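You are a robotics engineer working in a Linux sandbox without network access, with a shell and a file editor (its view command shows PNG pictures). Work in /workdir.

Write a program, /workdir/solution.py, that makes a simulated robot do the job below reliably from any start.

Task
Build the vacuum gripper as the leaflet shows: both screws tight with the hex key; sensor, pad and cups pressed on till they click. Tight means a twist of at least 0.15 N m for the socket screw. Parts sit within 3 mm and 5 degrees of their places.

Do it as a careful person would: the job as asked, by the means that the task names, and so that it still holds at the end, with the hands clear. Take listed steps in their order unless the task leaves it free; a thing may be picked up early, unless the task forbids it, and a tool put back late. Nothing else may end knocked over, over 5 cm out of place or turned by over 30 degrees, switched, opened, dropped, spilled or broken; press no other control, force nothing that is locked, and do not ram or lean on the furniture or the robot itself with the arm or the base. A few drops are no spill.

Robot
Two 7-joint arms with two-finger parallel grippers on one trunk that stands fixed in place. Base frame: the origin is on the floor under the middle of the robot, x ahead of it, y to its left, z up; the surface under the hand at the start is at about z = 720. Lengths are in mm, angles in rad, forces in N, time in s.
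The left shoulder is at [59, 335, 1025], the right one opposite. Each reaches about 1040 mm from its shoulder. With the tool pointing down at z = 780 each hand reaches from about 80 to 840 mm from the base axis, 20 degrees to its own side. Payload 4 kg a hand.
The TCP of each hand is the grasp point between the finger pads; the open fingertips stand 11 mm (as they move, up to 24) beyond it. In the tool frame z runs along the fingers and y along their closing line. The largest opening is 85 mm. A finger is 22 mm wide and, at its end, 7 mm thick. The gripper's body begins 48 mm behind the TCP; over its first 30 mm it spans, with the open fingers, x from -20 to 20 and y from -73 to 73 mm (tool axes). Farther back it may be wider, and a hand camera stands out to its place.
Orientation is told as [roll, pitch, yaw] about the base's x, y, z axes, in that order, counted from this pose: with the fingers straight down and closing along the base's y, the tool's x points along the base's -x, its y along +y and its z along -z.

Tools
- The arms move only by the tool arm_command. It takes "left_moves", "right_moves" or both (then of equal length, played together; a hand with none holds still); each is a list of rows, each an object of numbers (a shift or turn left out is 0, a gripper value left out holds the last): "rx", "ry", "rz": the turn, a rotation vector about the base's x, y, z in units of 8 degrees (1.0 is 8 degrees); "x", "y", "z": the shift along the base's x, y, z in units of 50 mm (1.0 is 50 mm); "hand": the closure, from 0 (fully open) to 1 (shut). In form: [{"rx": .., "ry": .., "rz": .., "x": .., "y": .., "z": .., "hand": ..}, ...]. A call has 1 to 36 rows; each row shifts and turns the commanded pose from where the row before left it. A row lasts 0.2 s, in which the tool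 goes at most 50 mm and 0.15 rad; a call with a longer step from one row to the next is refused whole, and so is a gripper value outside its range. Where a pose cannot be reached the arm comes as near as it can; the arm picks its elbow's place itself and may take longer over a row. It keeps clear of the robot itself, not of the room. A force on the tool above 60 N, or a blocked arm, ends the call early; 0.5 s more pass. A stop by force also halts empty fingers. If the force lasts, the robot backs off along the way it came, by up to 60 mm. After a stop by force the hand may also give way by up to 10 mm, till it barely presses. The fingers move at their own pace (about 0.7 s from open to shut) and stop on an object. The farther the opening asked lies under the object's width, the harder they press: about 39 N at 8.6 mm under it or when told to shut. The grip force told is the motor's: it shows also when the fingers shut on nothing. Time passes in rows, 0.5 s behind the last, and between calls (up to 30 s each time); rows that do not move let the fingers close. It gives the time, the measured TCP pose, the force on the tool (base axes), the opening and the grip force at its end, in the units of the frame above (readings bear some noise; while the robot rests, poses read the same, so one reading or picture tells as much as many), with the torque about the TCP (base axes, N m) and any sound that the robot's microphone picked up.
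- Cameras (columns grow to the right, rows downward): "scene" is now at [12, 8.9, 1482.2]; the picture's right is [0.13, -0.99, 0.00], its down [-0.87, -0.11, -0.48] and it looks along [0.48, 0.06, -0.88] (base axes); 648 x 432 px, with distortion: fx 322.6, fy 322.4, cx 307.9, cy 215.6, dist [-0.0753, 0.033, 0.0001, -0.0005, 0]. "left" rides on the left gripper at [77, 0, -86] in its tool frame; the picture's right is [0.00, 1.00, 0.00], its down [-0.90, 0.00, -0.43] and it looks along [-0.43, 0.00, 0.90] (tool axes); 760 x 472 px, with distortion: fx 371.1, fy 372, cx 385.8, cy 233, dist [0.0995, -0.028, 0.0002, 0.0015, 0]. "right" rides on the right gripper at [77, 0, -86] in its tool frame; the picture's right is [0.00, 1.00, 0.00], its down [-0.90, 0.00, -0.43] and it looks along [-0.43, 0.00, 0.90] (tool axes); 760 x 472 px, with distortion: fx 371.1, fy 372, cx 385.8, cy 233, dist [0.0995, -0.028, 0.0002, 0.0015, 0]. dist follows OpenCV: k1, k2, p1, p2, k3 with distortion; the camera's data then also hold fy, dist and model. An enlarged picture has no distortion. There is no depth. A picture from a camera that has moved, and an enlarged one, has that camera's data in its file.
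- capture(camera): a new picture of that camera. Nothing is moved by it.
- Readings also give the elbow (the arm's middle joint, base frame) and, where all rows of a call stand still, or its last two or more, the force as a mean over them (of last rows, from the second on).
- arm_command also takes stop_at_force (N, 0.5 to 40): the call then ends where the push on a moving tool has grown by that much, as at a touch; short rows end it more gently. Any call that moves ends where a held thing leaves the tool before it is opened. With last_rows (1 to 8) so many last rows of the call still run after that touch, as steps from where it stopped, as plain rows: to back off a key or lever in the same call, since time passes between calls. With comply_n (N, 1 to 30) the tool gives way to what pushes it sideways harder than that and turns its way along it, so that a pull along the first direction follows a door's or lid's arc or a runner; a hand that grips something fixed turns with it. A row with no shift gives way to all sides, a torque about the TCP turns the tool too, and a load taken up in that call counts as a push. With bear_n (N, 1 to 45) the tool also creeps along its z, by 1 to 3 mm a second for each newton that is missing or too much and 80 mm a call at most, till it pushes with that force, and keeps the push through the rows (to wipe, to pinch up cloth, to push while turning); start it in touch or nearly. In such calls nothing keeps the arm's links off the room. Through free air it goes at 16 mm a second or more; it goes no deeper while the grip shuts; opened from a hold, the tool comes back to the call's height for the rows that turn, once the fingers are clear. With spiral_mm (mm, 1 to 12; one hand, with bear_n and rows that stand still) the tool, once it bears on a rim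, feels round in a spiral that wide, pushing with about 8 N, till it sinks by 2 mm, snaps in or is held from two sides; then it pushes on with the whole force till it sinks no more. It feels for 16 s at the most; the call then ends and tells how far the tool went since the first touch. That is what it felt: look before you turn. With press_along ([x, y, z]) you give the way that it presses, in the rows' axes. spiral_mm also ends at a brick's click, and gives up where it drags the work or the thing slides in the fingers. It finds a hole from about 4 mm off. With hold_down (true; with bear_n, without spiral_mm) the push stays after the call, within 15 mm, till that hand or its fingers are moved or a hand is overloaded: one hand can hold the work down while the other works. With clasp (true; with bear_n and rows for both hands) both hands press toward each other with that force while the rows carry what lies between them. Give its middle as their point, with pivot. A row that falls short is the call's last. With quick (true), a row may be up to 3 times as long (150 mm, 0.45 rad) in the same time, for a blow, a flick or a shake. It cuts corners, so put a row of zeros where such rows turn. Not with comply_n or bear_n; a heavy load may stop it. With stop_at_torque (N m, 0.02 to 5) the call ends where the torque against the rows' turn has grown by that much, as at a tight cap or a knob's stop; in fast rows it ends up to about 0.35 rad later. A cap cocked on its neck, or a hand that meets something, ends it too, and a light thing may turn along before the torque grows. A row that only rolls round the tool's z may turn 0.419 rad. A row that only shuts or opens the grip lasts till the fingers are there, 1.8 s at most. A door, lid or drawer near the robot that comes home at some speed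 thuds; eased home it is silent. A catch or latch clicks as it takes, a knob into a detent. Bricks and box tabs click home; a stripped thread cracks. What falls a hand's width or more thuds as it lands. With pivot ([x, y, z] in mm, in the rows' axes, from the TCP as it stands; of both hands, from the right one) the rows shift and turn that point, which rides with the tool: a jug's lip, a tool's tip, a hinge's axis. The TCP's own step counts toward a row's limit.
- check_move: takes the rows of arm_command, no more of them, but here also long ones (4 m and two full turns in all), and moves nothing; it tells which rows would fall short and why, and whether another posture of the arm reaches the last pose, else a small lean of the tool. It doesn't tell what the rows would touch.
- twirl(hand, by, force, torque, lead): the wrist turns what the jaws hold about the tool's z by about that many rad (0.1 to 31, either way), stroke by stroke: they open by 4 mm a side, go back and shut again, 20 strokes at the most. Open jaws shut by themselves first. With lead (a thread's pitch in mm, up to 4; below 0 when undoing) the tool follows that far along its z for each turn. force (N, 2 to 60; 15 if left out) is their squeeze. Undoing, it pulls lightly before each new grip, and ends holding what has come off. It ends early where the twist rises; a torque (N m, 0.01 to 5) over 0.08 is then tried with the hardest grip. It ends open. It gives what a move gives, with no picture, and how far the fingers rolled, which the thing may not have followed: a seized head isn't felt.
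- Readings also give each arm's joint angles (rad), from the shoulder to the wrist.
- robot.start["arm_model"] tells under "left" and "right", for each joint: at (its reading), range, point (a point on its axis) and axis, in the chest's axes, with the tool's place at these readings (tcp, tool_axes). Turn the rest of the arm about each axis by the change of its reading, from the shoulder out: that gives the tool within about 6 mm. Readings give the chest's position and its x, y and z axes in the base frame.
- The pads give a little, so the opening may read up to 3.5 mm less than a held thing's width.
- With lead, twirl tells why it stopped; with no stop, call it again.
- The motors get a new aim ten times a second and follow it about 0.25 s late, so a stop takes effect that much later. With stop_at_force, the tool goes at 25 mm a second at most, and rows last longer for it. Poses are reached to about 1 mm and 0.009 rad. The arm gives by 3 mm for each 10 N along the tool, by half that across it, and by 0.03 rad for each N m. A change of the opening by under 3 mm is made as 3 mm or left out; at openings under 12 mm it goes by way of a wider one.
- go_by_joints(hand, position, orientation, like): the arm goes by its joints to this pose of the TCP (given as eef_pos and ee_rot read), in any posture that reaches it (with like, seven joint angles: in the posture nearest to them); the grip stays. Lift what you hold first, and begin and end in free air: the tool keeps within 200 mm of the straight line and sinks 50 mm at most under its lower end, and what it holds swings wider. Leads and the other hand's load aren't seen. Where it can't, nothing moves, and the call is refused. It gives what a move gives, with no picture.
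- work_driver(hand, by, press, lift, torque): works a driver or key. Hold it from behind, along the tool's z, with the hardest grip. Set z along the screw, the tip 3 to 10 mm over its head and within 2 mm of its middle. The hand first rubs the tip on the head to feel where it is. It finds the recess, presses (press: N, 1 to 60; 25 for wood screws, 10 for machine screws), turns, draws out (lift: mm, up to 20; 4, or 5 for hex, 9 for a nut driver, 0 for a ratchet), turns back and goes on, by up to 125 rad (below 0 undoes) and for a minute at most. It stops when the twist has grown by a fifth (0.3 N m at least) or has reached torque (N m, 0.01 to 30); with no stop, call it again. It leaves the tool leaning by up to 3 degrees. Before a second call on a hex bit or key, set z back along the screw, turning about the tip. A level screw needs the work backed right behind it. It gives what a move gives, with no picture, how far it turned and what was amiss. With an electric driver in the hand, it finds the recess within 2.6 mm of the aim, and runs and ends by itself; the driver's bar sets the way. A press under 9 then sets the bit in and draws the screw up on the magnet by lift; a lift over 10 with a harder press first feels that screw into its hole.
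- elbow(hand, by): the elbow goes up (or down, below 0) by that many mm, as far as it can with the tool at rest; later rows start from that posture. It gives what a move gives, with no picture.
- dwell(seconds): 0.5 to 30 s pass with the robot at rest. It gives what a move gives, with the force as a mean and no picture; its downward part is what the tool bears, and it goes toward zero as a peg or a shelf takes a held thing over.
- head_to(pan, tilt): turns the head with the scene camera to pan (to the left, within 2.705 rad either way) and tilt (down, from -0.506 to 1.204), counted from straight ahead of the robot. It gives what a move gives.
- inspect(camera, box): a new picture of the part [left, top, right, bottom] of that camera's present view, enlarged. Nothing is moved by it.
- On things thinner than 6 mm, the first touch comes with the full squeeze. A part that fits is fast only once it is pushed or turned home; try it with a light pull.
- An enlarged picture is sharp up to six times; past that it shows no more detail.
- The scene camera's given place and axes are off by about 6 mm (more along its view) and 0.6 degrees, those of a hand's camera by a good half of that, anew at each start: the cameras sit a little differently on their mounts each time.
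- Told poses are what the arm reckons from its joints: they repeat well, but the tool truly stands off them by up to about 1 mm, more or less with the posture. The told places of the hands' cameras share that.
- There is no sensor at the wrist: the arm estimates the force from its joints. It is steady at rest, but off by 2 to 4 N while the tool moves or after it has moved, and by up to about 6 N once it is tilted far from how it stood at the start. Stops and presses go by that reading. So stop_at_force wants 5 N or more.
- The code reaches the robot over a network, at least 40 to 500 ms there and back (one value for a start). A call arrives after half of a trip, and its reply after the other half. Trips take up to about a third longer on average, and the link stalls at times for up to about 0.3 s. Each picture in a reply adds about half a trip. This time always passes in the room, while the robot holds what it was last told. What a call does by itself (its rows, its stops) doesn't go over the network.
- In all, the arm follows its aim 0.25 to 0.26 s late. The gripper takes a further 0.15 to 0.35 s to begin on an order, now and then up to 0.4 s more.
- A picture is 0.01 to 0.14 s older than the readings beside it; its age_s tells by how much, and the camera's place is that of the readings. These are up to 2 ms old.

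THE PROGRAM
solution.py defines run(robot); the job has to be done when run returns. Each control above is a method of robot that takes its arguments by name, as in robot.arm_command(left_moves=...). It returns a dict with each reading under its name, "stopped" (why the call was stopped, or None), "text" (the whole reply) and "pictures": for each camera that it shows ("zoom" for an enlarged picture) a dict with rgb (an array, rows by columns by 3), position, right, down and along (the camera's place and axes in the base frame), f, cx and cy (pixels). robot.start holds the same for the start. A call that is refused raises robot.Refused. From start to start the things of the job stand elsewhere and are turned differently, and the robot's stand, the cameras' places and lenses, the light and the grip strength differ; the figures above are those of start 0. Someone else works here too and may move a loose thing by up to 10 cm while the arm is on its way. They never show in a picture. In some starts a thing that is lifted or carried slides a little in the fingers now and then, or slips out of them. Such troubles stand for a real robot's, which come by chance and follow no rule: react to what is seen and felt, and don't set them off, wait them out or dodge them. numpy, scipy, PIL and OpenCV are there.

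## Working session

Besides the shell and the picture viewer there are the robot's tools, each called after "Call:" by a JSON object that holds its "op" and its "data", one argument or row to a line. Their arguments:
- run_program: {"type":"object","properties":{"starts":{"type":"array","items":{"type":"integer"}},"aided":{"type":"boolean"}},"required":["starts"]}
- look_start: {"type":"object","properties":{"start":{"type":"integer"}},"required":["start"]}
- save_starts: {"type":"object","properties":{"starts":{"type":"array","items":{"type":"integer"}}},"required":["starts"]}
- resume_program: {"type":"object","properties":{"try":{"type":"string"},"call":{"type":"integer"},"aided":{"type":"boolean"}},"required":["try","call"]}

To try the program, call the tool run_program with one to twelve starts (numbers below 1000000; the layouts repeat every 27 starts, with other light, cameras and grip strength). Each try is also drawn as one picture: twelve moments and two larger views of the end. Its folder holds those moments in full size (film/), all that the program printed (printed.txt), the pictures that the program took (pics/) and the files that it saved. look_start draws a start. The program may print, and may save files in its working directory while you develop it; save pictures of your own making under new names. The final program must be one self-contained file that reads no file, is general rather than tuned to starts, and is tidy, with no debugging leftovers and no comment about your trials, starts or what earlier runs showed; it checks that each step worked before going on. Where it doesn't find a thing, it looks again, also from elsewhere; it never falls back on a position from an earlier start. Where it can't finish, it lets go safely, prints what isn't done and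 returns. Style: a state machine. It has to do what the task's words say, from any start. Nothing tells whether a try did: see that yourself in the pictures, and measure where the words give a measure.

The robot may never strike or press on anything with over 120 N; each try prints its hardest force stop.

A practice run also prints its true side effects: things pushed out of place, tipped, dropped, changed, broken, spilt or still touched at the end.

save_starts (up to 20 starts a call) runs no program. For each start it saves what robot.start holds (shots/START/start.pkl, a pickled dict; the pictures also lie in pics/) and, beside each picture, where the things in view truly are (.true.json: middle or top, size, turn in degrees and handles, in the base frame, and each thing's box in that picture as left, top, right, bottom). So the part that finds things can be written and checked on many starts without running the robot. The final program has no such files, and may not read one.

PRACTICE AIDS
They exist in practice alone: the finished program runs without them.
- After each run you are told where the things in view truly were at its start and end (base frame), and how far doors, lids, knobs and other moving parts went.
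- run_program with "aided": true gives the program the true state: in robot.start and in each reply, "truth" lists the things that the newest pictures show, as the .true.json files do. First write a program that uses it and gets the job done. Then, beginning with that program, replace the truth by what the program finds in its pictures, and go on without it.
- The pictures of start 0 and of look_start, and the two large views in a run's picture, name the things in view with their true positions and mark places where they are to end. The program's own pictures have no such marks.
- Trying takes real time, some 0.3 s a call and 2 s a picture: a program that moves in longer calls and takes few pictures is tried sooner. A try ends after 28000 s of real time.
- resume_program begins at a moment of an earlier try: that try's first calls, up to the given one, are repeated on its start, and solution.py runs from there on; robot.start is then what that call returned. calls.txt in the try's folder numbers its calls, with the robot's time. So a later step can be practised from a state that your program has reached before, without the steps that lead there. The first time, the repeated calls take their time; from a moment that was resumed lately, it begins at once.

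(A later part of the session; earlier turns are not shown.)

```bash
cd /workdir && cat src/e_view.py src/f_fit.py src/g_kinds.py
```

```text
# ---------------------------------------------------------------------------------------------
# Pictures
# ---------------------------------------------------------------------------------------------

def camera_pose(picture):
    return Pose(picture["position"], np.array([picture["right"], picture["down"], picture["along"]]).T)


def misplacement(error):
    """The pose that a vector of three shifts and three turns (at a lever of 200 mm) stands for."""
    return Pose(error[:3], turn(error[3:] / 200))


class View:
    """A picture without distortion, with its camera and the hand's solids.

    table is the table's colour as this camera shows it; all colours are judged against it.
    """

    def __init__(self, picture, error=np.zeros(6), hand=(), shrink=1, table=np.full(3, 100.0)):
        rgb = cv2.resize(np.float32(picture["rgb"]), None, fx=1 / shrink, fy=1 / shrink, interpolation=cv2.INTER_AREA)
        self.f = picture["f"] / shrink
        self.centre = (np.array([picture["cx"], picture["cy"]]) + 0.5) / shrink - 0.5
        self.size = np.array(rgb.shape[1::-1])
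        self.told = camera_pose(picture)
        self.pose = self.told @ misplacement(error)
        self.hand = list(hand)
        soft, table = cv2.GaussianBlur(rgb, (0, 0), 0.8), np.float32(table)
        self.colours = soft[::4, ::4].copy()
        self.tone = np.sqrt(soft * 100 / table[1] + 4)
        red, self.light, blue = cv2.split(np.log(soft + 6) - np.log(table + 6))
        self.redness, self.blueness = red - self.light, blue - self.light

    def project(self, points):
        c = self.pose.local(points)
        return c[..., :2] / np.maximum(c[..., 2:], 1) * self.f + self.centre

    def rays(self, pixels):
        flat = (np.asarray(pixels, float) - self.centre) / self.f
        return unit(np.concatenate([flat, np.ones_like(flat[..., :1])], -1) @ self.pose.R.T)

    def on_level(self, pixels, z):
        rays = self.rays(pixels)
        return self.pose.p + rays * (z - self.pose.p[2]) / rays[..., 2:]

    def scale(self, point):
        """Pixels per mm at this point."""
        return self.f / self.pose.local(point)[2]

    def inside(self, pixels, border=3):
        return ((pixels > border) & (pixels < self.size - 1 - border)).all(-1)

    def cover(self, solids, grow=0.0):
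        """The mask of the pixels on which these solids lie."""
        mask = np.zeros(self.light.shape, np.uint8)
        for solid in solids:
            corners = solid.corners(grow)
            if self.pose.local(corners)[:, 2].min() < 20:
                corners = Solid(solid.pose, solid.half + grow, solid.round).skin(15)
                corners = corners[self.pose.local(corners)[:, 2] > 20]
            if len(corners):
                cv2.fillConvexPoly(mask, cv2.convexHull(np.int32(self.project(corners) * 4)), 1, shift=2)
        return mask > 0


def sample(image, pixels):
    """The image's values at a two-dimensional array of pixel places."""
    return cv2.remap(image, np.float32(pixels), None, cv2.INTER_LINEAR, borderMode=cv2.BORDER_REPLICATE)


class Camera:
    """The camera of one hand; error is how it sits off its told place, table is the table's colour in it."""

    def __init__(self, arm):
        picture = arm.robot.start["pictures"][arm.name]
        self.arm = arm
        self.mount = arm.pose.inverse() @ camera_pose(picture)
        self.f, self.centre = picture["f"], np.array([picture["cx"], picture["cy"]])
        self.size = np.array(picture["rgb"].shape[1::-1])
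        self.error, self.table = np.zeros(6), np.full(3, 100.0)

    def shoot(self, point, field, shrink=1):
        """An enlarged picture that is centred on the point and about field mm high there."""
        self.arm.rest()
        tool = self.arm.pose
        c = (tool @ self.mount @ misplacement(self.error)).local(point)
        flat = c[:2] / c[2]
        middle = self.centre + self.f * flat * (1 + 0.1 * flat @ flat)
        half = self.size / 2 * np.clip(self.f * field / c[2] / self.size[1], 1 / 6, 1)
        middle = np.clip(middle, half, self.size - half)
        reply = self.arm.robot.inspect(camera=self.arm.name, box=[int(x) for x in (*middle - half, *middle + half)])
        hand = [s.moved(tool) for s in hand_solids(round(self.arm.opening))[:8]]
        return View(reply["pictures"]["zoom"], self.error, hand, shrink, self.table)

    def vantages(self, point, sights, distance):
        """For each line of sight, the best tool pose to look at the point from, and its cost."""
        lean, twist = (a.ravel() for a in np.meshgrid(np.arange(-0.1, 0.65, 0.1), np.arange(-1.8, 1.81, 0.3)))
        R = self.arm.leaning(point, lean, twist)
        turned = Rotation.from_matrix(R @ self.arm.pose.R.T).magnitude()
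        found = []
        for sight in sights:
            p = point - distance * sight - R @ self.mount.p
            c = sight @ (R @ self.mount.R)
            right, down = c[:, 0] / c[:, 2], c[:, 1] / c[:, 2]
            cost = (self.arm.strain(p, R) + (right / 0.4) ** 4 + ((down + 0.18) / 0.2) ** 4 + 0.5 * turned
                    + np.linalg.norm(p - self.arm.pose.p, axis=1) / 500)
            best = cost.argmin()
            found.append((cost[best], Pose(p[best], R[best])))
        return found


def sight_lines(slant, count=12):
    """Lines of sight that slant from straight down toward all sides."""
    return [np.sin(slant) * heading(a) - np.cos(slant) * UP for a in np.arange(count) * 2 * np.pi / count]


# ---------------------------------------------------------------------------------------------
# Fitting a thing's edges to pictures
# ---------------------------------------------------------------------------------------------

class Shot:
    """A view that is made ready for one thing near a given place.

    tint tells for each pixel how much it looks like that thing; screens are solids that may hide it.
    """

    def __init__(self, view, place, radius, tint=None, screens=(), tint_edges=0.0):
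        self.view, self.tint = view, tint
        self.tone = np.dstack([view.tone, tint * tint_edges]).astype(np.float32) if tint_edges else view.tone
        way = place + np.linspace(0, 1, 30)[:, None] * (view.pose.p - place)
        fingers = [Solid(s.pose, s.half + 0.9, s.round) for s in view.hand]
        screens = [s for s in [*screens, *fingers] if Obstacles([s]).gap(way, radius + 9) < radius + 8]
        self.screens = Obstacles(screens) if screens else None

    def shows(self, points):
        shown = self.view.inside(self.view.project(points))
        return shown & ~self.screens.hide(points, self.view.pose.p) if self.screens else shown

    def edges(self, shape, pose):
        """The shape's edges in the view: points in the room, their pixels, and their normals in the picture."""
        edges = shape.outline(pose.local(self.view.pose.p))
        edges = edges[self.shows(pose(edges[:, :3]))]
        points = pose(edges[:, :3])
        pixels = self.view.project(points)
        along = unit(self.view.project(points + 0.1 * edges[:, 3:6] @ pose.R.T) - pixels)
        return points, pixels, along[:, ::-1] * [-1, 1]

    def tinted(self, shape, pose):
        """How much the picture looks like the thing where its coloured body should show (None if hidden)."""
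        points = pose(shape.core)
        points = points[self.shows(points)]
        return float(sample(self.tint, self.view.project(points)[None]).mean()) if len(points) > 5 else None


def nearest_edges(tone, pixels, normals, span):
    """For each pixel: how far along its normal the picture's edge lies, and how clear that edge is (0 to 1)."""
    steps = np.arange(-np.ceil(span) - 1.5, np.ceil(span) + 1.6, 0.5)
    across = pixels[:, None] + normals[:, None] * steps[:, None]
    along = (normals[:, ::-1] * [-1, 1])[:, None]
    left, middle, right = (sample(tone, across + k * along) for k in (-1.5, 0, 1.5))
    profile = (left + middle + right) / 3
    slope = np.linalg.norm(profile[:, 2:] - profile[:, :-2], axis=2)
    slant = np.linalg.norm(left - right, axis=2)[:, 1:-1] / 3
    peak = (slope[:, 1:-1] >= slope[:, 2:]) & (slope[:, 1:-1] > slope[:, :-2])
    clear = np.clip(slope - slant, 0, None)[:, 1:-1] * peak
    best = (np.sqrt(clear) * np.exp(-0.5 * (steps[2:-2] / span) ** 2)).argmax(1)
    row = np.arange(len(best))
    a, b, c = slope[row, best], slope[row, best + 1], slope[row, best + 2]
    offset = steps[best + 2] + 0.5 * np.clip(0.5 * (a - c) / (a - 2 * b + c - 1e-6), -1, 1)
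    return offset, np.clip((clear[row, best] - 0.06) / 0.2, 0, 1)


def fit(shape, pose, shots, spans, slack, frame=np.eye(3), error=None):
    """Moves the pose till the shape's edges lie on those in the shots.

    spans: how far (mm) edges are looked for, round by round. slack: how far the pose may be off,
    as three shifts and three turns along the frame's axes. If a camera error is given, it is
    fitted too, in place. Returns the pose, the share of its visible edges that were found, and their number.
    """
    slack = np.r_[slack, [4.0] * 6] if error is not None else np.array(slack, float)
    moved = np.zeros(len(slack))
    found = count = 0
    for span in [*spans, None]:
        middle = pose(shape.middle)
        rows, offsets, weights = [np.zeros((0, len(slack)))], [[]], [[]]
        for shot in shots:
            points, pixels, normals = shot.edges(shape, pose)
            if len(points) == 0:
                continue
            view, scale = shot.view, shot.view.scale(middle)
            offset, clear = nearest_edges(shot.tone, pixels, normals, max((span or 0.4) * scale, 1.5))
            if span is None:
                found += (clear * (abs(offset) < max(0.4 * scale, 1.0))).sum()
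                count += len(points)
                continue
            c = view.pose.local(points)
            n = np.c_[normals, -(normals * c[:, :2]).sum(1) / c[:, 2]] * (view.f / scale) / c[:, 2:]
            room = n @ view.pose.R.T
            columns = [room @ frame, np.cross(points - middle, room) @ frame]
            rows.append(np.hstack(columns + ([] if error is None else [-n, np.cross(n, c) / 200])))
            offsets.append(offset / scale)
            weights.append(clear)
        if span is None:
            return pose, found / max(count, 1), count
        J, r, clear = np.vstack(rows) * slack, np.concatenate(offsets), np.concatenate(weights)
        step = np.zeros(len(slack))
        for _ in range(4):
            w = clear / (1 + ((r - J @ step) / (0.1 + span / 3)) ** 2) / (0.4 + span / 3) ** 2
            step = np.linalg.solve(J.T @ (w[:, None] * J) + np.eye(len(slack)), J.T @ (w * r) - moved)
        moved += step
        step = step * slack
        R = turn(frame @ step[3:6]) @ pose.R
        pose = Pose(middle + frame @ step[:3] - R @ shape.middle, R)
        if error is not None:
            error += step[6:]
            for shot in shots:
                shot.view.pose = shot.view.told @ misplacement(error)


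def edge_directions(tone, blur):
    """Two maps that tell the direction of edges (as a doubled angle), with strong and faint ones alike."""
    gx, gy = cv2.Sobel(tone, cv2.CV_32F, 1, 0, scale=1 / 8), cv2.Sobel(tone, cv2.CV_32F, 0, 1, scale=1 / 8)
    xx, yy, xy = (gx * gx).sum(2), (gy * gy).sum(2), (gx * gy).sum(2)
    return [cv2.GaussianBlur(m / (xx + yy + 0.06), (0, 0), blur) for m in (xx - yy, 2 * xy)]


def guesses(shape, shots, middle, attitudes, radius, height):
    """Tries the shape in each attitude all round the given middle; gives (score, pose), the best first."""
    cell = max(0.7, shape.radius / 45)
    ticks = np.arange(-radius, radius + 0.1, max(cell * 1.3, radius / 16))
    grid = np.stack(np.meshgrid(ticks, ticks, np.arange(-height, height + 0.1, 2.2 * cell)), -1).reshape(-1, 3)
    half = int((shape.radius + 4) / cell)
    wide = half + int(np.hypot(radius * 1.42, height) / cell) + 2
    scores = np.zeros((len(attitudes), len(grid)))
    for shot in shots:
        view = shot.view
        zoom, centre = view.scale(middle) * cell, view.project(middle)
        patch = centre + zoom * np.stack(np.meshgrid(*[np.arange(-wide, wide + 1)] * 2), -1)
        nearer = np.linalg.norm(middle - view.pose.p) - shape.middle[2]
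        shown = shot.shows((view.pose.p + view.rays(patch) * nearer).reshape(-1, 3)).reshape(patch.shape[:2])
        maps = edge_directions(shot.tone, zoom) + ([] if shot.tint is None else [shot.tint])
        maps = [np.float32(sample(m, patch) * shown) for m in maps]
        shifts = ((view.project(middle + grid) - centre) / zoom + wide - half)[:, None]
        for k, R in enumerate(attitudes):
            pose = Pose(middle - R @ shape.middle, R)
            edges = shape.outline(pose.local(view.pose.p))
            pixels = view.project(pose(edges[:, :3]))
            along = unit(view.project(pose(edges[:, :3] + 0.1 * edges[:, 3:6])) - pixels)
            at = tuple(np.clip(np.int32((pixels - centre) / zoom + half + 0.5), 0, 2 * half).T[::-1])
            kernels = np.zeros((3, 2 * half + 1, 2 * half + 1), np.float32)
            np.add.at(kernels[0], at, (along[:, 1] ** 2 - along[:, 0] ** 2) / len(pixels))
            np.add.at(kernels[1], at, -2 * along[:, 0] * along[:, 1] / len(pixels))
            if shot.tint is not None:
                for solid in shape.coloured:
                    corners = (view.project(pose(solid.corners())) - centre) / zoom + half
                    cv2.fillConvexPoly(kernels[2], cv2.convexHull(np.int32(corners * 4)), 1, shift=2)
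                rim = cv2.dilate(kernels[2], np.ones((7, 7))) - kernels[2]
                kernels[2] = 0.6 * (kernels[2] / kernels[2].sum() - rim / rim.sum())
            match = sum(cv2.matchTemplate(m, kernel, cv2.TM_CCORR) for m, kernel in zip(maps, kernels))
            scores[k] += sample(match, shifts)[:, 0] / len(shots)
    best = [(s.max(), Pose(middle + grid[s.argmax()] - R @ shape.middle, R)) for s, R in zip(scores, attitudes)]
    return sorted(best, key=lambda guess: -guess[0])


# ---------------------------------------------------------------------------------------------
# The kinds of loose things: how they look and how they may lie
# ---------------------------------------------------------------------------------------------

def ramp(x, none, full):
    return np.clip((x - none) / (full - none), 0, 1)


def blurred(image, sigma):
    return cv2.GaussianBlur(image, (0, 0), sigma)


def orange(view, scale):
    return ramp(view.redness, 0.7, 0.95) * ramp(view.redness + 0.35 * view.blueness, 0.55, 0.7)


def yellow(view, scale):
    return ramp(view.blueness, -0.35, -0.8) * ramp(view.redness, 0.25, 0.4) * ramp(view.redness, 0.72, 0.65)


def brass(view, scale):
    return ramp(view.blueness, -0.3, -0.5) * ramp(view.redness, 0.55, 0.65) * ramp(view.redness, 1.0, 0.9)


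def blue(view, scale):
    return ramp(view.blueness, 0.12, 0.3) * ramp(view.redness, 0.35, 0.15)


def green(view, scale):
    return ramp(view.blueness, -0.15, -0.35) * ramp(view.redness, 0.2, 0.0)


def black(view, scale):
    return ramp(view.light, -0.9, -1.4) * ramp(view.redness, 0.85, 0.7) * ramp(view.blueness, 0.3, 0.15)


def white(view, scale):
    """Grey, and lighter than what lies round it."""
    small = cv2.resize(view.light, None, fx=0.5 / scale, fy=0.5 / scale, interpolation=cv2.INTER_AREA)
    ground = cv2.resize(cv2.morphologyEx(small, cv2.MORPH_OPEN, np.ones((29, 29))), tuple(view.size))
    grey = ramp(abs(view.redness - 0.42), 0.25, 0.12) * ramp(view.blueness, -0.35, -0.2)
    return grey * ramp(view.light - ground, 0.15, 0.35) * ramp(view.light, -0.2, 0.0)


def wiry(view, scale):
    """Full of fine bright and dark lines, as a coil of steel wire is."""
    green_tone = view.tone[..., 1]
    fine = np.minimum(abs(green_tone - blurred(green_tone, 0.8 * scale)), 0.55)
    steely = (ramp(view.blueness, -0.55, -0.35) * ramp(view.blueness, 0.35, 0.2) * ramp(view.redness, 0.9, 0.75)
              * ramp(blurred(view.light, scale), -1.3, -0.9))
    return ramp(blurred(fine * np.float32(steely), 0.8 * scale), 0.08, 0.22)


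def attitudes(tilts, step):
    """Orientations of a round thing whose axis is tilted by these angles toward all sides."""
    return [turn(t * heading(a)) for t in tilts
            for a in np.linspace(0, 2 * np.pi, max(1, int(2 * np.pi * np.sin(t) / step)), endpoint=False)]


def yaws(step, span=np.pi, first=np.eye(3)):
    return [turn(UP * a) @ first for a in np.arange(-span, span, step)]


ANY_WAY = attitudes(np.linspace(0, np.pi, 11), 0.3)
UPRIGHT = [np.eye(3)]


class Kind:
    """A kind of loose thing.

    lies: sets of orientations to try, the likelier set first. patch: the least and the most
    area (mm2) of its colour. proof: the share of its edges that a true sighting shows at least.
    """

    def __init__(self, name, shape, colour, lies, patch, grain, proof, tint_edges=4.0, round_=True):
        self.name, self.shape, self.colour, self.lies, self.grain = name, shape, colour, lies, grain
        self.patch, self.proof, self.tint_edges, self.round = patch, proof, tint_edges, round_
        self.big = bool(shape.radius > 45)
        self.field, self.shrink = max(64, 2.3 * shape.radius + 25), 1 if self.big else 2

    def shots(self, views, place, screens):
        return [Shot(v, place, self.shape.radius + 10, np.float32(self.colour(v, v.scale(place))), screens, self.tint_edges)
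                for v in views]


KINDS = {kind.name: kind for kind in (
    Kind("plate", PLATE, brass, [yaws(0.07)], (120, 900), 9, 0.3, 0.0, False),
    Kind("gasket", GASKET, green, [yaws(0.08)], (1800, 9000), 8, 0.45, round_=False),
    Kind("key", KEY, green, [yaws(0.15, np.pi / 2), yaws(0.1, first=turn([1.65, 0, 0]))], (500, 3500), 6, 0.3, round_=False),
    Kind("pad", PAD, white, [UPRIGHT, ANY_WAY], (500, 3600), 10, 0.45, 0.0),
    Kind("sensor", SENSOR, yellow, [ANY_WAY], (70, 900), 5, 0.4),
    Kind("screw", SCREW, black, [attitudes([1.1, 1.42, 1.75], 0.22), ANY_WAY], (70, 700), 4, 0.4, 0.0),
    Kind("collar", COLLAR, orange, [UPRIGHT, attitudes([0.25, 0.5, 0.8, 1.2, 1.57], 0.3)], (50, 1200), 2, 0.45),
    Kind("cup", CUP, blue, [attitudes([0, np.pi], 1), ANY_WAY], (60, 1600), 2, 0.45),
    Kind("spring", SPRING, wiry, [UPRIGHT, attitudes([1.57], 0.25), attitudes([0.3, 0.6], 0.25)], (45, 700), 7, 0.35, 0.0))}

TIP = Kind("tip of the key", KEY_TIP, black, [], None, None, 0.4, 0.0)
SPANS = [2.0, 1.4, 1.0, 0.7, 0.5]


def merit(kind, pose, shots, least_tint=0.0):
    """How well the shots bear out a thing of this kind at this pose, from 0 to 1."""
    _, share, count = fit(kind.shape, pose, shots, [], [0] * 6)
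    tints = [t for t in (shot.tinted(kind.shape, pose) for shot in shots) if t is not None]
    shown = count / sum(len(kind.shape.outline(pose.local(shot.view.pose.p))) for shot in shots)
    return share * float(ramp(shown, 0.05, 0.5)) * float(np.clip(1.3 * np.mean(tints or [0]), least_tint, 1))


def recognise(kind, views, place, bench, *but, quick=False):
    """The pose of a thing of this kind near the place, and its merit; but are things to be left out of account."""
    shape, shots, ground = kind.shape, kind.shots(views, place, bench.screens(*but)), bench.obstacles(*but)
    best = (None, 0.0)
    for lies in kind.lies:
        for _, pose in guesses(shape, shots, place, lies, *((30, 14) if kind.big else (12, 9)))[:2 if quick else 5]:
            free = fit(shape, pose, shots, [4, 3] * kind.big + SPANS, [3, 3, 3, 0.15, 0.15, 0.15])[0]
            for pose, favour in [(free, 1.0), *((flat, 1.12) for flat in rested(kind, free, shots, bench))]:
                gap = 0.0 if shape is KEY and bench.in_rack(pose) else ground.gap(pose(shape.skin))
                value = favour * merit(kind, pose, shots) * float(ramp(gap, 12, 2.3) * ramp(gap, -6, -1.5))
                best = max(best, (pose, value), key=lambda b: b[1])
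        if best[1] > kind.proof + 0.3:
            break
    return best


def rested(kind, pose, shots, bench):
    """The pose as it is if the thing stands flat on the floor under it; none unless it nearly does."""
    shape, level = kind.shape, UP * np.sign(pose.axis[2])
    R = turn(swing(pose.axis, level)) @ pose.R
    middle = pose(shape.middle)
    flat = np.array([*middle[:2], bench.floor_under(middle) + shape.middle[2]])
    if shape is KEY or angle(pose.axis, level) > 0.4 or abs(flat[2] - middle[2]) > 5:
        return []
    return [fit(shape, Pose(flat - R @ shape.middle, R), shots, SPANS[1:], [3, 3, 0, 0, 0, 0.1])[0]]
```

```bash
cd /workdir && cat src/h_bench.py src/i_plan.py src/j_seats.py
```

```text
# ---------------------------------------------------------------------------------------------
# The bench: what is known to stand where
# ---------------------------------------------------------------------------------------------

TABLE_TOP = box(0, 0, -50, 0, 900, 900)
WALLS = [box(480, 0, 0, 900, 100, 900), box(0, 740, 0, 900, 900, 100), box(0, -760, 0, 900, 900, 100)]


class Thing:
    """A thing that is to be handled. sure is false once it may have moved; seat is set once it is mounted."""

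    def __init__(self, kind, pose, sure=True):
        self.kind, self.pose, self.sure, self.seat = kind, pose, sure, None

    @property
    def middle(self):
        return self.pose(self.kind.shape.middle)

    @property
    def solids(self):
        return [s.moved(self.pose) for s in self.kind.shape.solids]


class Bench:
    """The stand with the fixtures that go with it, the leaflet (in the stand's frame) and the things found."""

    def __init__(self, stand, leaflet):
        self.stand, self.leaflet, self.things = stand, leaflet, []

    def fixed(self, solids):
        return [s.moved(self.stand) for s in solids]

    def sheet(self, margin):
        sheet = LEAFLET.solids[0]
        return self.fixed([Solid(self.leaflet @ sheet.pose, sheet.half + margin)])

    def screens(self, *but):
        """All that may hide something."""
        return (self.fixed(STAND.solids[1:] + [RACK, SOCKET]) + self.sheet(0)
                + [s for thing in self.things if thing not in but for s in thing.solids])

    def floors(self):
        return self.fixed([TABLE_TOP, *BASES])

    def floor_under(self, point):
        at = self.stand.local(point)
        return TABLE + max([2 * b.half[2] for b in BASES if (abs(at - b.pose.p) < b.half)[:2].all()] or [0])

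    def hurdles(self, *but):
        """All that stands up from the floors."""
        return self.screens(*but) + self.sheet(9) + self.fixed(FITTINGS + WALLS)

    def obstacles(self, *but):
        return Obstacles(self.floors() + self.hurdles(*but))

    def in_rack(self, key):
        """Whether the key at this pose stands in its hole, where it may lean a little."""
        return key.tilt < 0.15 and np.linalg.norm(key(17 * UP) - (self.stand @ KEY_HOME)(17 * UP)) < 4.5

    def bare_spot(self, thing, side):
        """The place on this side of the table that has the most room for the thing."""
        hurdles = Obstacles(self.hurdles(thing) + self.fixed(BASES))
        places = self.stand([(x, side * y, 6) for x in range(-290, -150, 20) for y in range(20, 330, 20)])
        return max(places, key=lambda place: hurdles.gap(place[None], thing.kind.shape.radius + 85)
                   - 0.1 * np.linalg.norm(place[:2] - (410, 90 * side)))

    def of_kind(self, kind):
        return [thing for thing in self.things if thing.kind is kind]


def find_stand(view):
    """The stand's rough place in a picture of the whole bench, by the pattern that the grey bases make."""
    cell = 3.0
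    x, y = np.meshgrid(np.arange(250, 1050, cell), np.arange(-800, 800, cell), indexing="ij")
    redness = sample(view.redness - view.blueness / 2, view.project(np.stack([x, y, 0 * x + TABLE + 4], -1)))
    grey = np.float32(ramp(redness - np.percentile(redness, 25), 0, 0.4))
    u, v = np.meshgrid(np.arange(-180, 181, cell), np.arange(-510, 511, cell), indexing="ij")
    outside = np.min([np.maximum(abs(u - b.pose.p[0]) - b.half[0], abs(v - b.pose.p[1]) - b.half[1]) for b in BASES], 0)
    pattern = np.float32(-np.clip(outside / 3, -1, 1) * (abs(outside) < 18))
    pattern[pattern < 0] *= -pattern[pattern > 0].sum() / pattern[pattern < 0].sum()
    match = cv2.matchTemplate(grey, pattern, cv2.TM_CCORR)
    at = np.unravel_index(match.argmax(), match.shape)
    return Pose((x[at] + 180, y[at] + 510, TABLE))


def find_leaflet(view, stand):
    """The leaflet's pose in the stand's frame, and the share of its border that bears it out."""
    shot = Shot(view, stand.p, 0)
    lies = [R for lean in (0.5, 0.56, 0.62) for R in yaws(0.04, 0.13, turn([0, lean, 0]))]
    fits = [fit(LEAFLET, pose, [shot], [9, 6, 4, 3, 2], [10, 10, 0, 0, 0.03, 0.05])
            for _, pose in guesses(LEAFLET, [shot], stand((238, 35, 126)), lies, 100, 0)[:6]]
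    pose, share, _ = max(fits, key=lambda f: f[1])
    return stand.inverse() @ pose, share


def table_colour(views):
    """The table is the least red of what these views show."""
    pixels = np.vstack([v.colours.reshape(-1, 3) for v in views])
    redness = np.concatenate([v.redness[::4, ::4].ravel() for v in views])
    return np.median(pixels[redness < np.percentile(redness, 30)], 0)


def calibrate(views, stand):
    """Fits the stand's pose and the camera's error to views from all sides; gives both and how well they fit."""
    shots = [Shot(view, stand.p, STAND.radius) for view in views]
    seen = [guesses(STAND, [shot], stand(STAND.middle), yaws(0.04, 0.1), 30, 0)[0][1].p for shot in shots]
    error = np.zeros(6)
    pose, share, _ = fit(STAND, Pose(np.median(seen, 0)), shots, [7, 6, 5, 4, 3, 2, 1.5, 1, 0.7, 0.5, 0.5],
                         [10, 10, 0, 0, 0, 0.05], error=error)
    return pose, error, share


def spots(kind, view, bench, thorough):
    """Places in the view where the kind's colour shows; unless thorough, not on any known thing."""
    scale = view.scale(view.on_level(view.size / 2, TABLE))
    others = [thing for thing in bench.things if thorough and thing.kind is not kind]
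    known = view.hand + bench.screens(*others) + bench.fixed(BOLTS + [STAND_LABEL]) * (kind.colour is wiry)
    mask = np.uint8((kind.colour(view, scale) > 0.5) & ~view.cover(known, 2.0))
    disc = cv2.getStructuringElement(cv2.MORPH_ELLIPSE, (int(kind.grain * scale) | 1,) * 2)
    mask = cv2.morphologyEx(cv2.morphologyEx(mask, cv2.MORPH_CLOSE, disc), cv2.MORPH_OPEN, disc)
    _, _, stats, centres = cv2.connectedComponentsWithStats(mask)
    ground, places = bench.obstacles(), []
    for area, centre in zip(stats[1:, 4] / scale ** 2, centres[1:]):
        if kind.patch[0] < area < kind.patch[1]:
            ray = np.array([view.on_level(centre, z) for z in np.arange(TABLE + 110, TABLE - 4, -2)])
            level = ray[ground.hide(ray, view.pose.p).argmax(), 2]
            places.append(view.on_level(centre, level + 3 + min(kind.shape.middle[2], 20 if kind.big else 8)))
    return places


def sightings(kinds, views, bench, thorough):
    """For each kind: where things of it seem to lie in these views, as (merit, place), the likeliest first."""
    found = {kind: [] for kind in kinds}
    for view in views:
        for kind in kinds:
            for place in spots(kind, view, bench, thorough):
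                pose, value = recognise(kind, [view], place, bench, quick=True)
                found[kind].append((value, pose(kind.shape.middle) if value > kind.proof else place))
    for seen in found.values():
        seen.sort(key=lambda s: -s[0])
        seen[:] = [s for i, s in enumerate(seen) if all(np.linalg.norm((s[1] - t[1])[:2]) > 11 for t in seen[:i])]
    return found


# ---------------------------------------------------------------------------------------------
# Planning grips. A thing gets to its seat in one carry or, if it has to be turned over or to
# change hands, in several, between which it rests on the table.
# ---------------------------------------------------------------------------------------------

STANDOFF = 45.0
PLAY = 9.0
CARRY_COST = 3.0


def pitched(pitches, spins=(0.0,)):
    """Tool orientations that close across a thing's z."""
    return [turn(UP * spin) @ turn([0, pitch, 0]) @ DOWNWARD for spin in spins for pitch in pitches]


class Hold:
    """A pair of faces to hold a thing by, width apart, from z0 to z1 and reach to each side of its axis.

    tools are the tool orientations for it, squeeze is how far the jaws are told to close past the width.
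    """

    def __init__(self, width, z0, z1, tools, squeeze=9.0, reach=0.0, least=3.5, cost=0.0):
        self.width, self.z0, self.z1, self.tools = width, z0, z1, tools
        self.squeeze, self.reach, self.least, self.cost = squeeze, reach, least, cost

    def grips(self, shape):
        """Each way to lay the finger pads on the faces, as (tool pose in the thing's frame, cost, hold)."""
        tip, middle = fingertip(self.width), UP * (self.z0 + self.z1) / 2
        levels = np.linspace(self.z0, self.z1, 21)[:, None] * UP
        for R in self.tools:
            face = levels + np.linspace(-self.reach, self.reach, 9)[:, None, None] * np.cross(R[:, 1], UP)
            for bite, shift in itertools.product((0.5, 2, 3.5, 6, 10), (0,) if shape is PLATE else (0, -4.5, 4.5, -8, 8)):
                tool = Pose(middle + R @ (shift, 0, bite - tip), R)
                x, _, z = tool.local(face).transpose(2, 0, 1)
                covered = ((abs(x) < 10) & (z < tip - 0.7)).any(0).mean() * (self.z1 - self.z0)
                if covered >= self.least and hand_body(int(self.width) + 3).gap(tool.local(shape.skin)) > 0.3:
                    short = max(1 - covered / min(self.z1 - self.z0, 12), 0)
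                    yield tool, self.cost + 5 * short ** 2 + (shift / 12) ** 2 + (max(5 - bite, 0) / 6) ** 2, self


ALL_ROUND = pitched(np.radians(np.arange(-171, 181, 9)))
NEAR_UPRIGHT = np.radians([-24, -16, -8, 0, 8, 16, 24])

HOLDS = {
    "gasket": [Hold(76, 0, 4, pitched(NEAR_UPRIGHT, (0, np.pi)), 3.5, 31, 1.5),
               Hold(62, 0, 4, pitched(NEAR_UPRIGHT, (np.pi / 2, -np.pi / 2)), 3.5, 38, 1.5)],
    "plate": [Hold(18, 8, 18, pitched(NEAR_UPRIGHT, np.arange(24) * np.pi / 12))],
    "key": [Hold(16, 86, 106, pitched([0.0], (0, np.pi)), 16, 35),
            Hold(70, 86, 106, pitched(np.radians(np.arange(-63, 64, 9)), (np.pi / 2, -np.pi / 2)), 9, 6, cost=4)],
    "screw": [Hold(13, 22, 30, ALL_ROUND)],
    "sensor": [Hold(16, 12, 34, ALL_ROUND, least=5)],
    "pad": [Hold(52, 18, 27, ALL_ROUND), Hold(22, 0, 11, ALL_ROUND)],
    "spring": [Hold(14, 0, 16, ALL_ROUND, least=6)],
    "collar": [Hold(18, 0, 10, ALL_ROUND)],
    "cup": [Hold(20, 10, 18.7, ALL_ROUND, 4)]}

RESTING_TILTS = {"screw": (1.42, 1.75), "sensor": (1.57,), "pad": (0, 0.87, 1.35), "spring": (0, 1.57),
                 "collar": (0, 1.57), "cup": (0, 1.4, 1.75), "plate": (0,), "gasket": (0,), "key": (1.62,)}


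class Grips:
    """Grips as arrays: tool poses in the thing's frame (p, R), their costs and their holds."""

    def __init__(self, grips):
        tools, costs, self.holds = zip(*grips)
        self.p, self.R = np.array([t.p for t in tools]), np.array([t.R for t in tools])
        self.cost = np.array(costs)
        self.attitudes, first, self.attitude = np.unique(self.R, return_index=True, return_inverse=True, axis=0)
        self.attitude, self.attitude_p = self.attitude.ravel(), self.p[first]
        self.hull = np.array([Pose(p, R)(hand_hull(int(hold.width))) for p, R, hold in zip(self.p, self.R, self.holds)])


@lru_cache(None)
def hand_hull(width):
    """The corners of the hand that come lowest, however it leans."""
    solids = hand_solids(width)
    return np.vstack([solids[i].corners() for i in (0, 1, 4, 7, 8, 10)])


@lru_cache(None)
def grips_of(name):
    return Grips([grip for hold in HOLDS[name] for grip in hold.grips(KINDS[name].shape)])


def steps(way, step):
    """Points along a way that is given as shifts from its start, with the length gone at each."""
    corners = np.array([np.zeros(3), *way])
    lengths = np.r_[0, np.cumsum(np.linalg.norm(np.diff(corners, axis=0), axis=1))]
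    gone = np.arange(step, lengths[-1] + step, step)
    return zip(np.stack([np.interp(gone, lengths, c) for c in corners.T], 1), gone)


def ways_out(shape, pose, obstacles):
    """Ways to lift a thing clear, as lists of shifts: straight up if that is free, else sideways first."""
    points = pose(shape.skin)
    start = min(obstacles.gap(points), 0.5)

    def free(way):
        return all(obstacles.gap(points + shift, 3) > min(start - 0.8 + 0.12 * gone, 1.8) for shift, gone in steps(way, 2.5))

    if free([UP * STANDOFF]):
        return [[UP * STANDOFF]]
    for far in (5, 12, 22, 36):
        ways = [[UP * lift, UP * lift + far * side, UP * STANDOFF + far * side] for lift in (4, 8, 1.5) for side in RING[::3]]
        ways = [way for way in ways if free(way)]
        if ways:
            return ways[:6]
    return []


class Stop:
    """A pose at which one arm may take a thing up or let it go, with the cost of each grip there.

    The costs begin as lower bounds; resolve makes that of one grip true by testing for collisions.
    """

    def __init__(self, arm, kind, grips, pose, ways, room, extra=0.0):
        self.arm, self.grips, self.ways, self.room = arm, grips, ways, room
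        level = turn(UP * np.arctan2(pose.axis[1], pose.axis[0])) @ turn([0, pose.tilt, 0])
        self.poses = [Pose(pose.p, R) for R in level @ turn(np.arange(24)[:, None] * UP * np.pi / 12)] if kind.round else [pose]
        frames = np.array([pose.R for pose in self.poses])
        R = frames[None] @ grips.attitudes[:, None]
        p = pose.p + np.einsum("sij,gj->gsi", frames, grips.attitude_p)
        lean = angle(R[..., 2], -UP)
        strain = (arm.strain(p, R) + arm.strain(p + 40 * UP, R)) / 2 + lean ** 2 + (np.maximum(lean - 0.85, 0) / 0.17) ** 2
        lowest = pose.p[2] + (grips.hull @ frames[:, 2].T).min(1)
        self.costs = np.where(lowest > TABLE + room.floor_gap, strain[grips.attitude] + extra, np.inf)
        self.least = self.costs.min(1)
        self.way_of = {}

    def tool(self, grip, spin):
        return self.poses[spin] @ Pose(self.grips.p[grip], self.grips.R[grip])

    def resolve(self, grip):
        """Tells whether the grip's cost was true already."""
        before = self.least[grip]
        while True:
            spin = self.costs[grip].argmin()
            if (grip, spin) in self.way_of or np.isinf(self.costs[grip, spin]):
                self.least[grip] = self.costs[grip, spin]
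                return self.least[grip] == before
            cost, self.way_of[grip, spin] = self.room.cost(self.tool(grip, spin), self.grips.holds[grip].width, self.ways)
            self.costs[grip, spin] += cost

    def visit(self, grip):
        spin = self.costs[grip].argmin()
        return Visit(self.arm, self.poses[spin], self.tool(grip, spin), self.grips.holds[grip], self.way_of[grip, spin])


Visit = namedtuple("Visit", "arm pose tool hold way")


class Room:
    """The room that one arm has for handling one thing; daring lets it go closer to what is in the way."""

    def __init__(self, bench, arm, *but, daring=0.0):
        self.floors = Obstacles(bench.floors())
        self.hurdles = Obstacles(bench.hurdles(*but) + [arm.parked_other()])
        self.floor_gap, self.least_gap = 1.2 - daring / 4, 1.0 - daring

    def cost(self, tool, width, ways):
        """The cost of the hand's coming and going at this tool pose, and the way for it with the thing."""
        gap = clearance(self.hurdles, tool, width + PLAY, 7)
        if gap < self.least_gap or min(clearance(self.floors, tool, w, 3) for w in (width, width + PLAY)) < self.floor_gap:
            return np.inf, None
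        for back in (10, 25, STANDOFF):
            gap = min(gap, clearance(self.hurdles, tool + -back * tool.axis, width + PLAY, 7))
        for way in ways if gap >= self.least_gap else []:
            if all(clearance(self.hurdles, tool + shift, width, 3) >= self.least_gap for shift, _ in steps(way, 15)):
                return ((7 - gap) / 3.5) ** 2, way
        return np.inf, None


def cheapest(starts, rests, ends):
    """The cheapest chain of at most three carries from a start to an end.

    starts and ends are lists of stops; each rest is a list with one stop for each arm.
    Gives the chain's cost and its first carry, as the visits to take the thing and to leave it.
    """
    stops = [stop for rest in rests for stop in rest]
    grips = starts[0].grips
    while True:
        leaving, chains = starts, [[(0.0, [])] * len(starts)]
        best = (np.inf, None)
        for depth in range(3 if rests else 1):
            arrivals = carries(leaving, chains[-1], ends + stops, grips)
            best = min([best, *arrivals[:len(ends)]], key=lambda a: a[0])
            either = iter(arrivals[len(ends):])
            at_rests = [min([next(either) for _ in rest], key=lambda a: a[0]) for rest in rests]
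            leaving = stops
            chains.append([chain for chain, rest in zip(at_rests, rests) for _ in rest])
        cost, chain = best
        if np.isinf(cost):
            return cost, None, None
        if all([stop.resolve(grip) for *pair, grip in chain for stop in pair]):
            first, second, grip = chain[0]
            return cost, first.visit(grip), second.visit(grip)


def carries(sources, chains, targets, grips):
    """For each target, the cheapest of the chains to the sources with one more carry added, as (cost, chain)."""
    found = {}
    for arm in {stop.arm for stop in targets}:
        own = [i for i, stop in enumerate(sources) if stop.arm is arm]
        if own:
            costs = np.array([sources[i].least + chains[i][0] for i in own])
            found[arm] = costs.min(0) + grips.cost + CARRY_COST, np.array(own)[costs.argmin(0)]
    arrivals = []
    for target in targets:
        costs, source = found.get(target.arm, (np.inf, None))
        costs = costs + target.least
        grip = costs.argmin()
        if np.isinf(costs[grip]):
            arrivals.append((np.inf, None))
        else:
            arrivals.append((costs[grip], chains[source[grip]][1] + [(sources[source[grip]], target, grip)]))
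    return arrivals


def resting_poses(bench, thing):
    """Poses in which the thing may be laid on free spots of the table."""
    shape, poses = thing.kind.shape, []
    for place in (bench.bare_spot(thing, side) for side in (-1, 1)):
        for tilt in RESTING_TILTS[thing.kind.name]:
            for R in yaws(np.pi / 6, first=turn([0, tilt, 0])) if tilt or not thing.kind.round else UPRIGHT:
                pose = Pose(place - R @ shape.middle, R)
                poses.append(pose + UP * (TABLE + 1.0 - pose(shape.skin)[:, 2].min()))
    return poses


def plan(bench, arms, thing, goals, ignored=(), daring=0.0):
    """The cost of bringing the thing to one of the goals, and the first carry for it.

    goals are pairs of a pose and an extra cost; with none, the thing is only to be laid aside.
    """
    kind, grips = thing.kind, grips_of(thing.kind.name)
    rooms = {arm: Room(bench, arm, thing, *ignored, daring=daring) for arm in arms}
    ways = ways_out(kind.shape, thing.pose, bench.obstacles(thing, *ignored)) or [[UP * STANDOFF]] * (daring > 0)

    def stops(pose, ways, extra=0.0):
        return [Stop(arm, kind, grips, pose, ways, rooms[arm], extra) for arm in arms]

    starts = stops(thing.pose, ways)
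    ends = [stop for pose, extra in goals for stop in stops(pose, [[UP * STANDOFF]], extra)]
    direct = cheapest(starts, [], ends) if ends else (np.inf,)
    if direct[0] < 2 * CARRY_COST + 1.5:
        return direct
    rests = [stops(pose, [[UP * STANDOFF]], 0.3 * pose.tilt * (not goals)) for pose in resting_poses(bench, thing)]
    return cheapest(starts, rests, ends) if ends else cheapest(starts, [], sum(rests, []))


def best_visit(bench, arm, thing, grips, goals, daring=0.0):
    """The best visit of this arm to one of the goals with one of these grips, or None."""
    room = Room(bench, arm, thing, daring=daring)
    stops = [Stop(arm, thing.kind, Grips(grips), pose, [[UP * STANDOFF]], room, extra) for pose, extra in goals]
    while True:
        stop = min(stops, key=lambda stop: stop.least.min())
        grip = stop.least.argmin()
        if np.isinf(stop.least[grip]):
            return None
        if stop.resolve(grip):
            return stop.visit(grip)


# ---------------------------------------------------------------------------------------------
# The seats, in the order of the leaflet
# ---------------------------------------------------------------------------------------------

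PLATE_LEVEL = 49.2
SCREW_TRAVEL = 6.8
SCREW_PITCH = 1.25


class Seat:
    """Where a thing belongs, in the frame of the mounted plate.

    entry is how far above its seat the thing first meets its pin or hole; drops are the heights
    at which it may be let go, the best first; click tells that it has to be pressed home.
    """

    def __init__(self, kind, place, entry, drops, click=False):
        self.kind, self.place, self.entry, self.drops, self.click = KINDS[kind], place, entry, drops, click
        self.name = f"{kind} at ({place[0]:.0f}, {place[1]:.0f})" if any(place[:2]) else kind

    def pose(self, plate):
        return plate @ Pose(self.place)

    def goals(self, plate):
        """The poses in which the thing may be let go, with their extra costs."""
        shape = self.kind.shape
        alike = [Pose()]
        if self.kind.name in ("spring", "collar"):
            alike.append(Pose(2 * shape.middle, turn([np.pi, 0, 0])))
        return [((self.pose(plate) + UP * drop) @ way, 0.4 * i) for i, drop in enumerate(self.drops) for way in alike]


GASKET_SEAT = Seat("gasket", (0, 0, 45 - PLATE_LEVEL), 12, (4.5, 6.5))
PLATE_SEAT = Seat("plate", (0, 0, 0), 7.8, (0.5,))
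SCREW_SEATS = [Seat("screw", (x, y, -7.2), 15.2, (1.5, 5, 8)) for x, y in SCREW_HOLES]
LATER_SEATS = ([Seat("sensor", (*SENSOR_HOLE, -4), 12, (1.5, 5), True), Seat("pad", (0, 0, 20), 8, (1,), True)]
               + [Seat("spring", (x, y, 7.6), 33.4, (4, 10, 16)) for x, y in STEMS]
               + [Seat("collar", (x, y, 23.8), 17.2, (2, 7)) for x, y in STEMS]
               + [Seat("cup", (x, y, 34.3), 6.7, (1,), True) for x, y in STEMS])
KEY_SEAT = Seat("key", KEY_HOME.p - UP * PLATE_LEVEL, 33, (3,))
SEATS = [GASKET_SEAT, PLATE_SEAT, *SCREW_SEATS, *LATER_SEATS]
```

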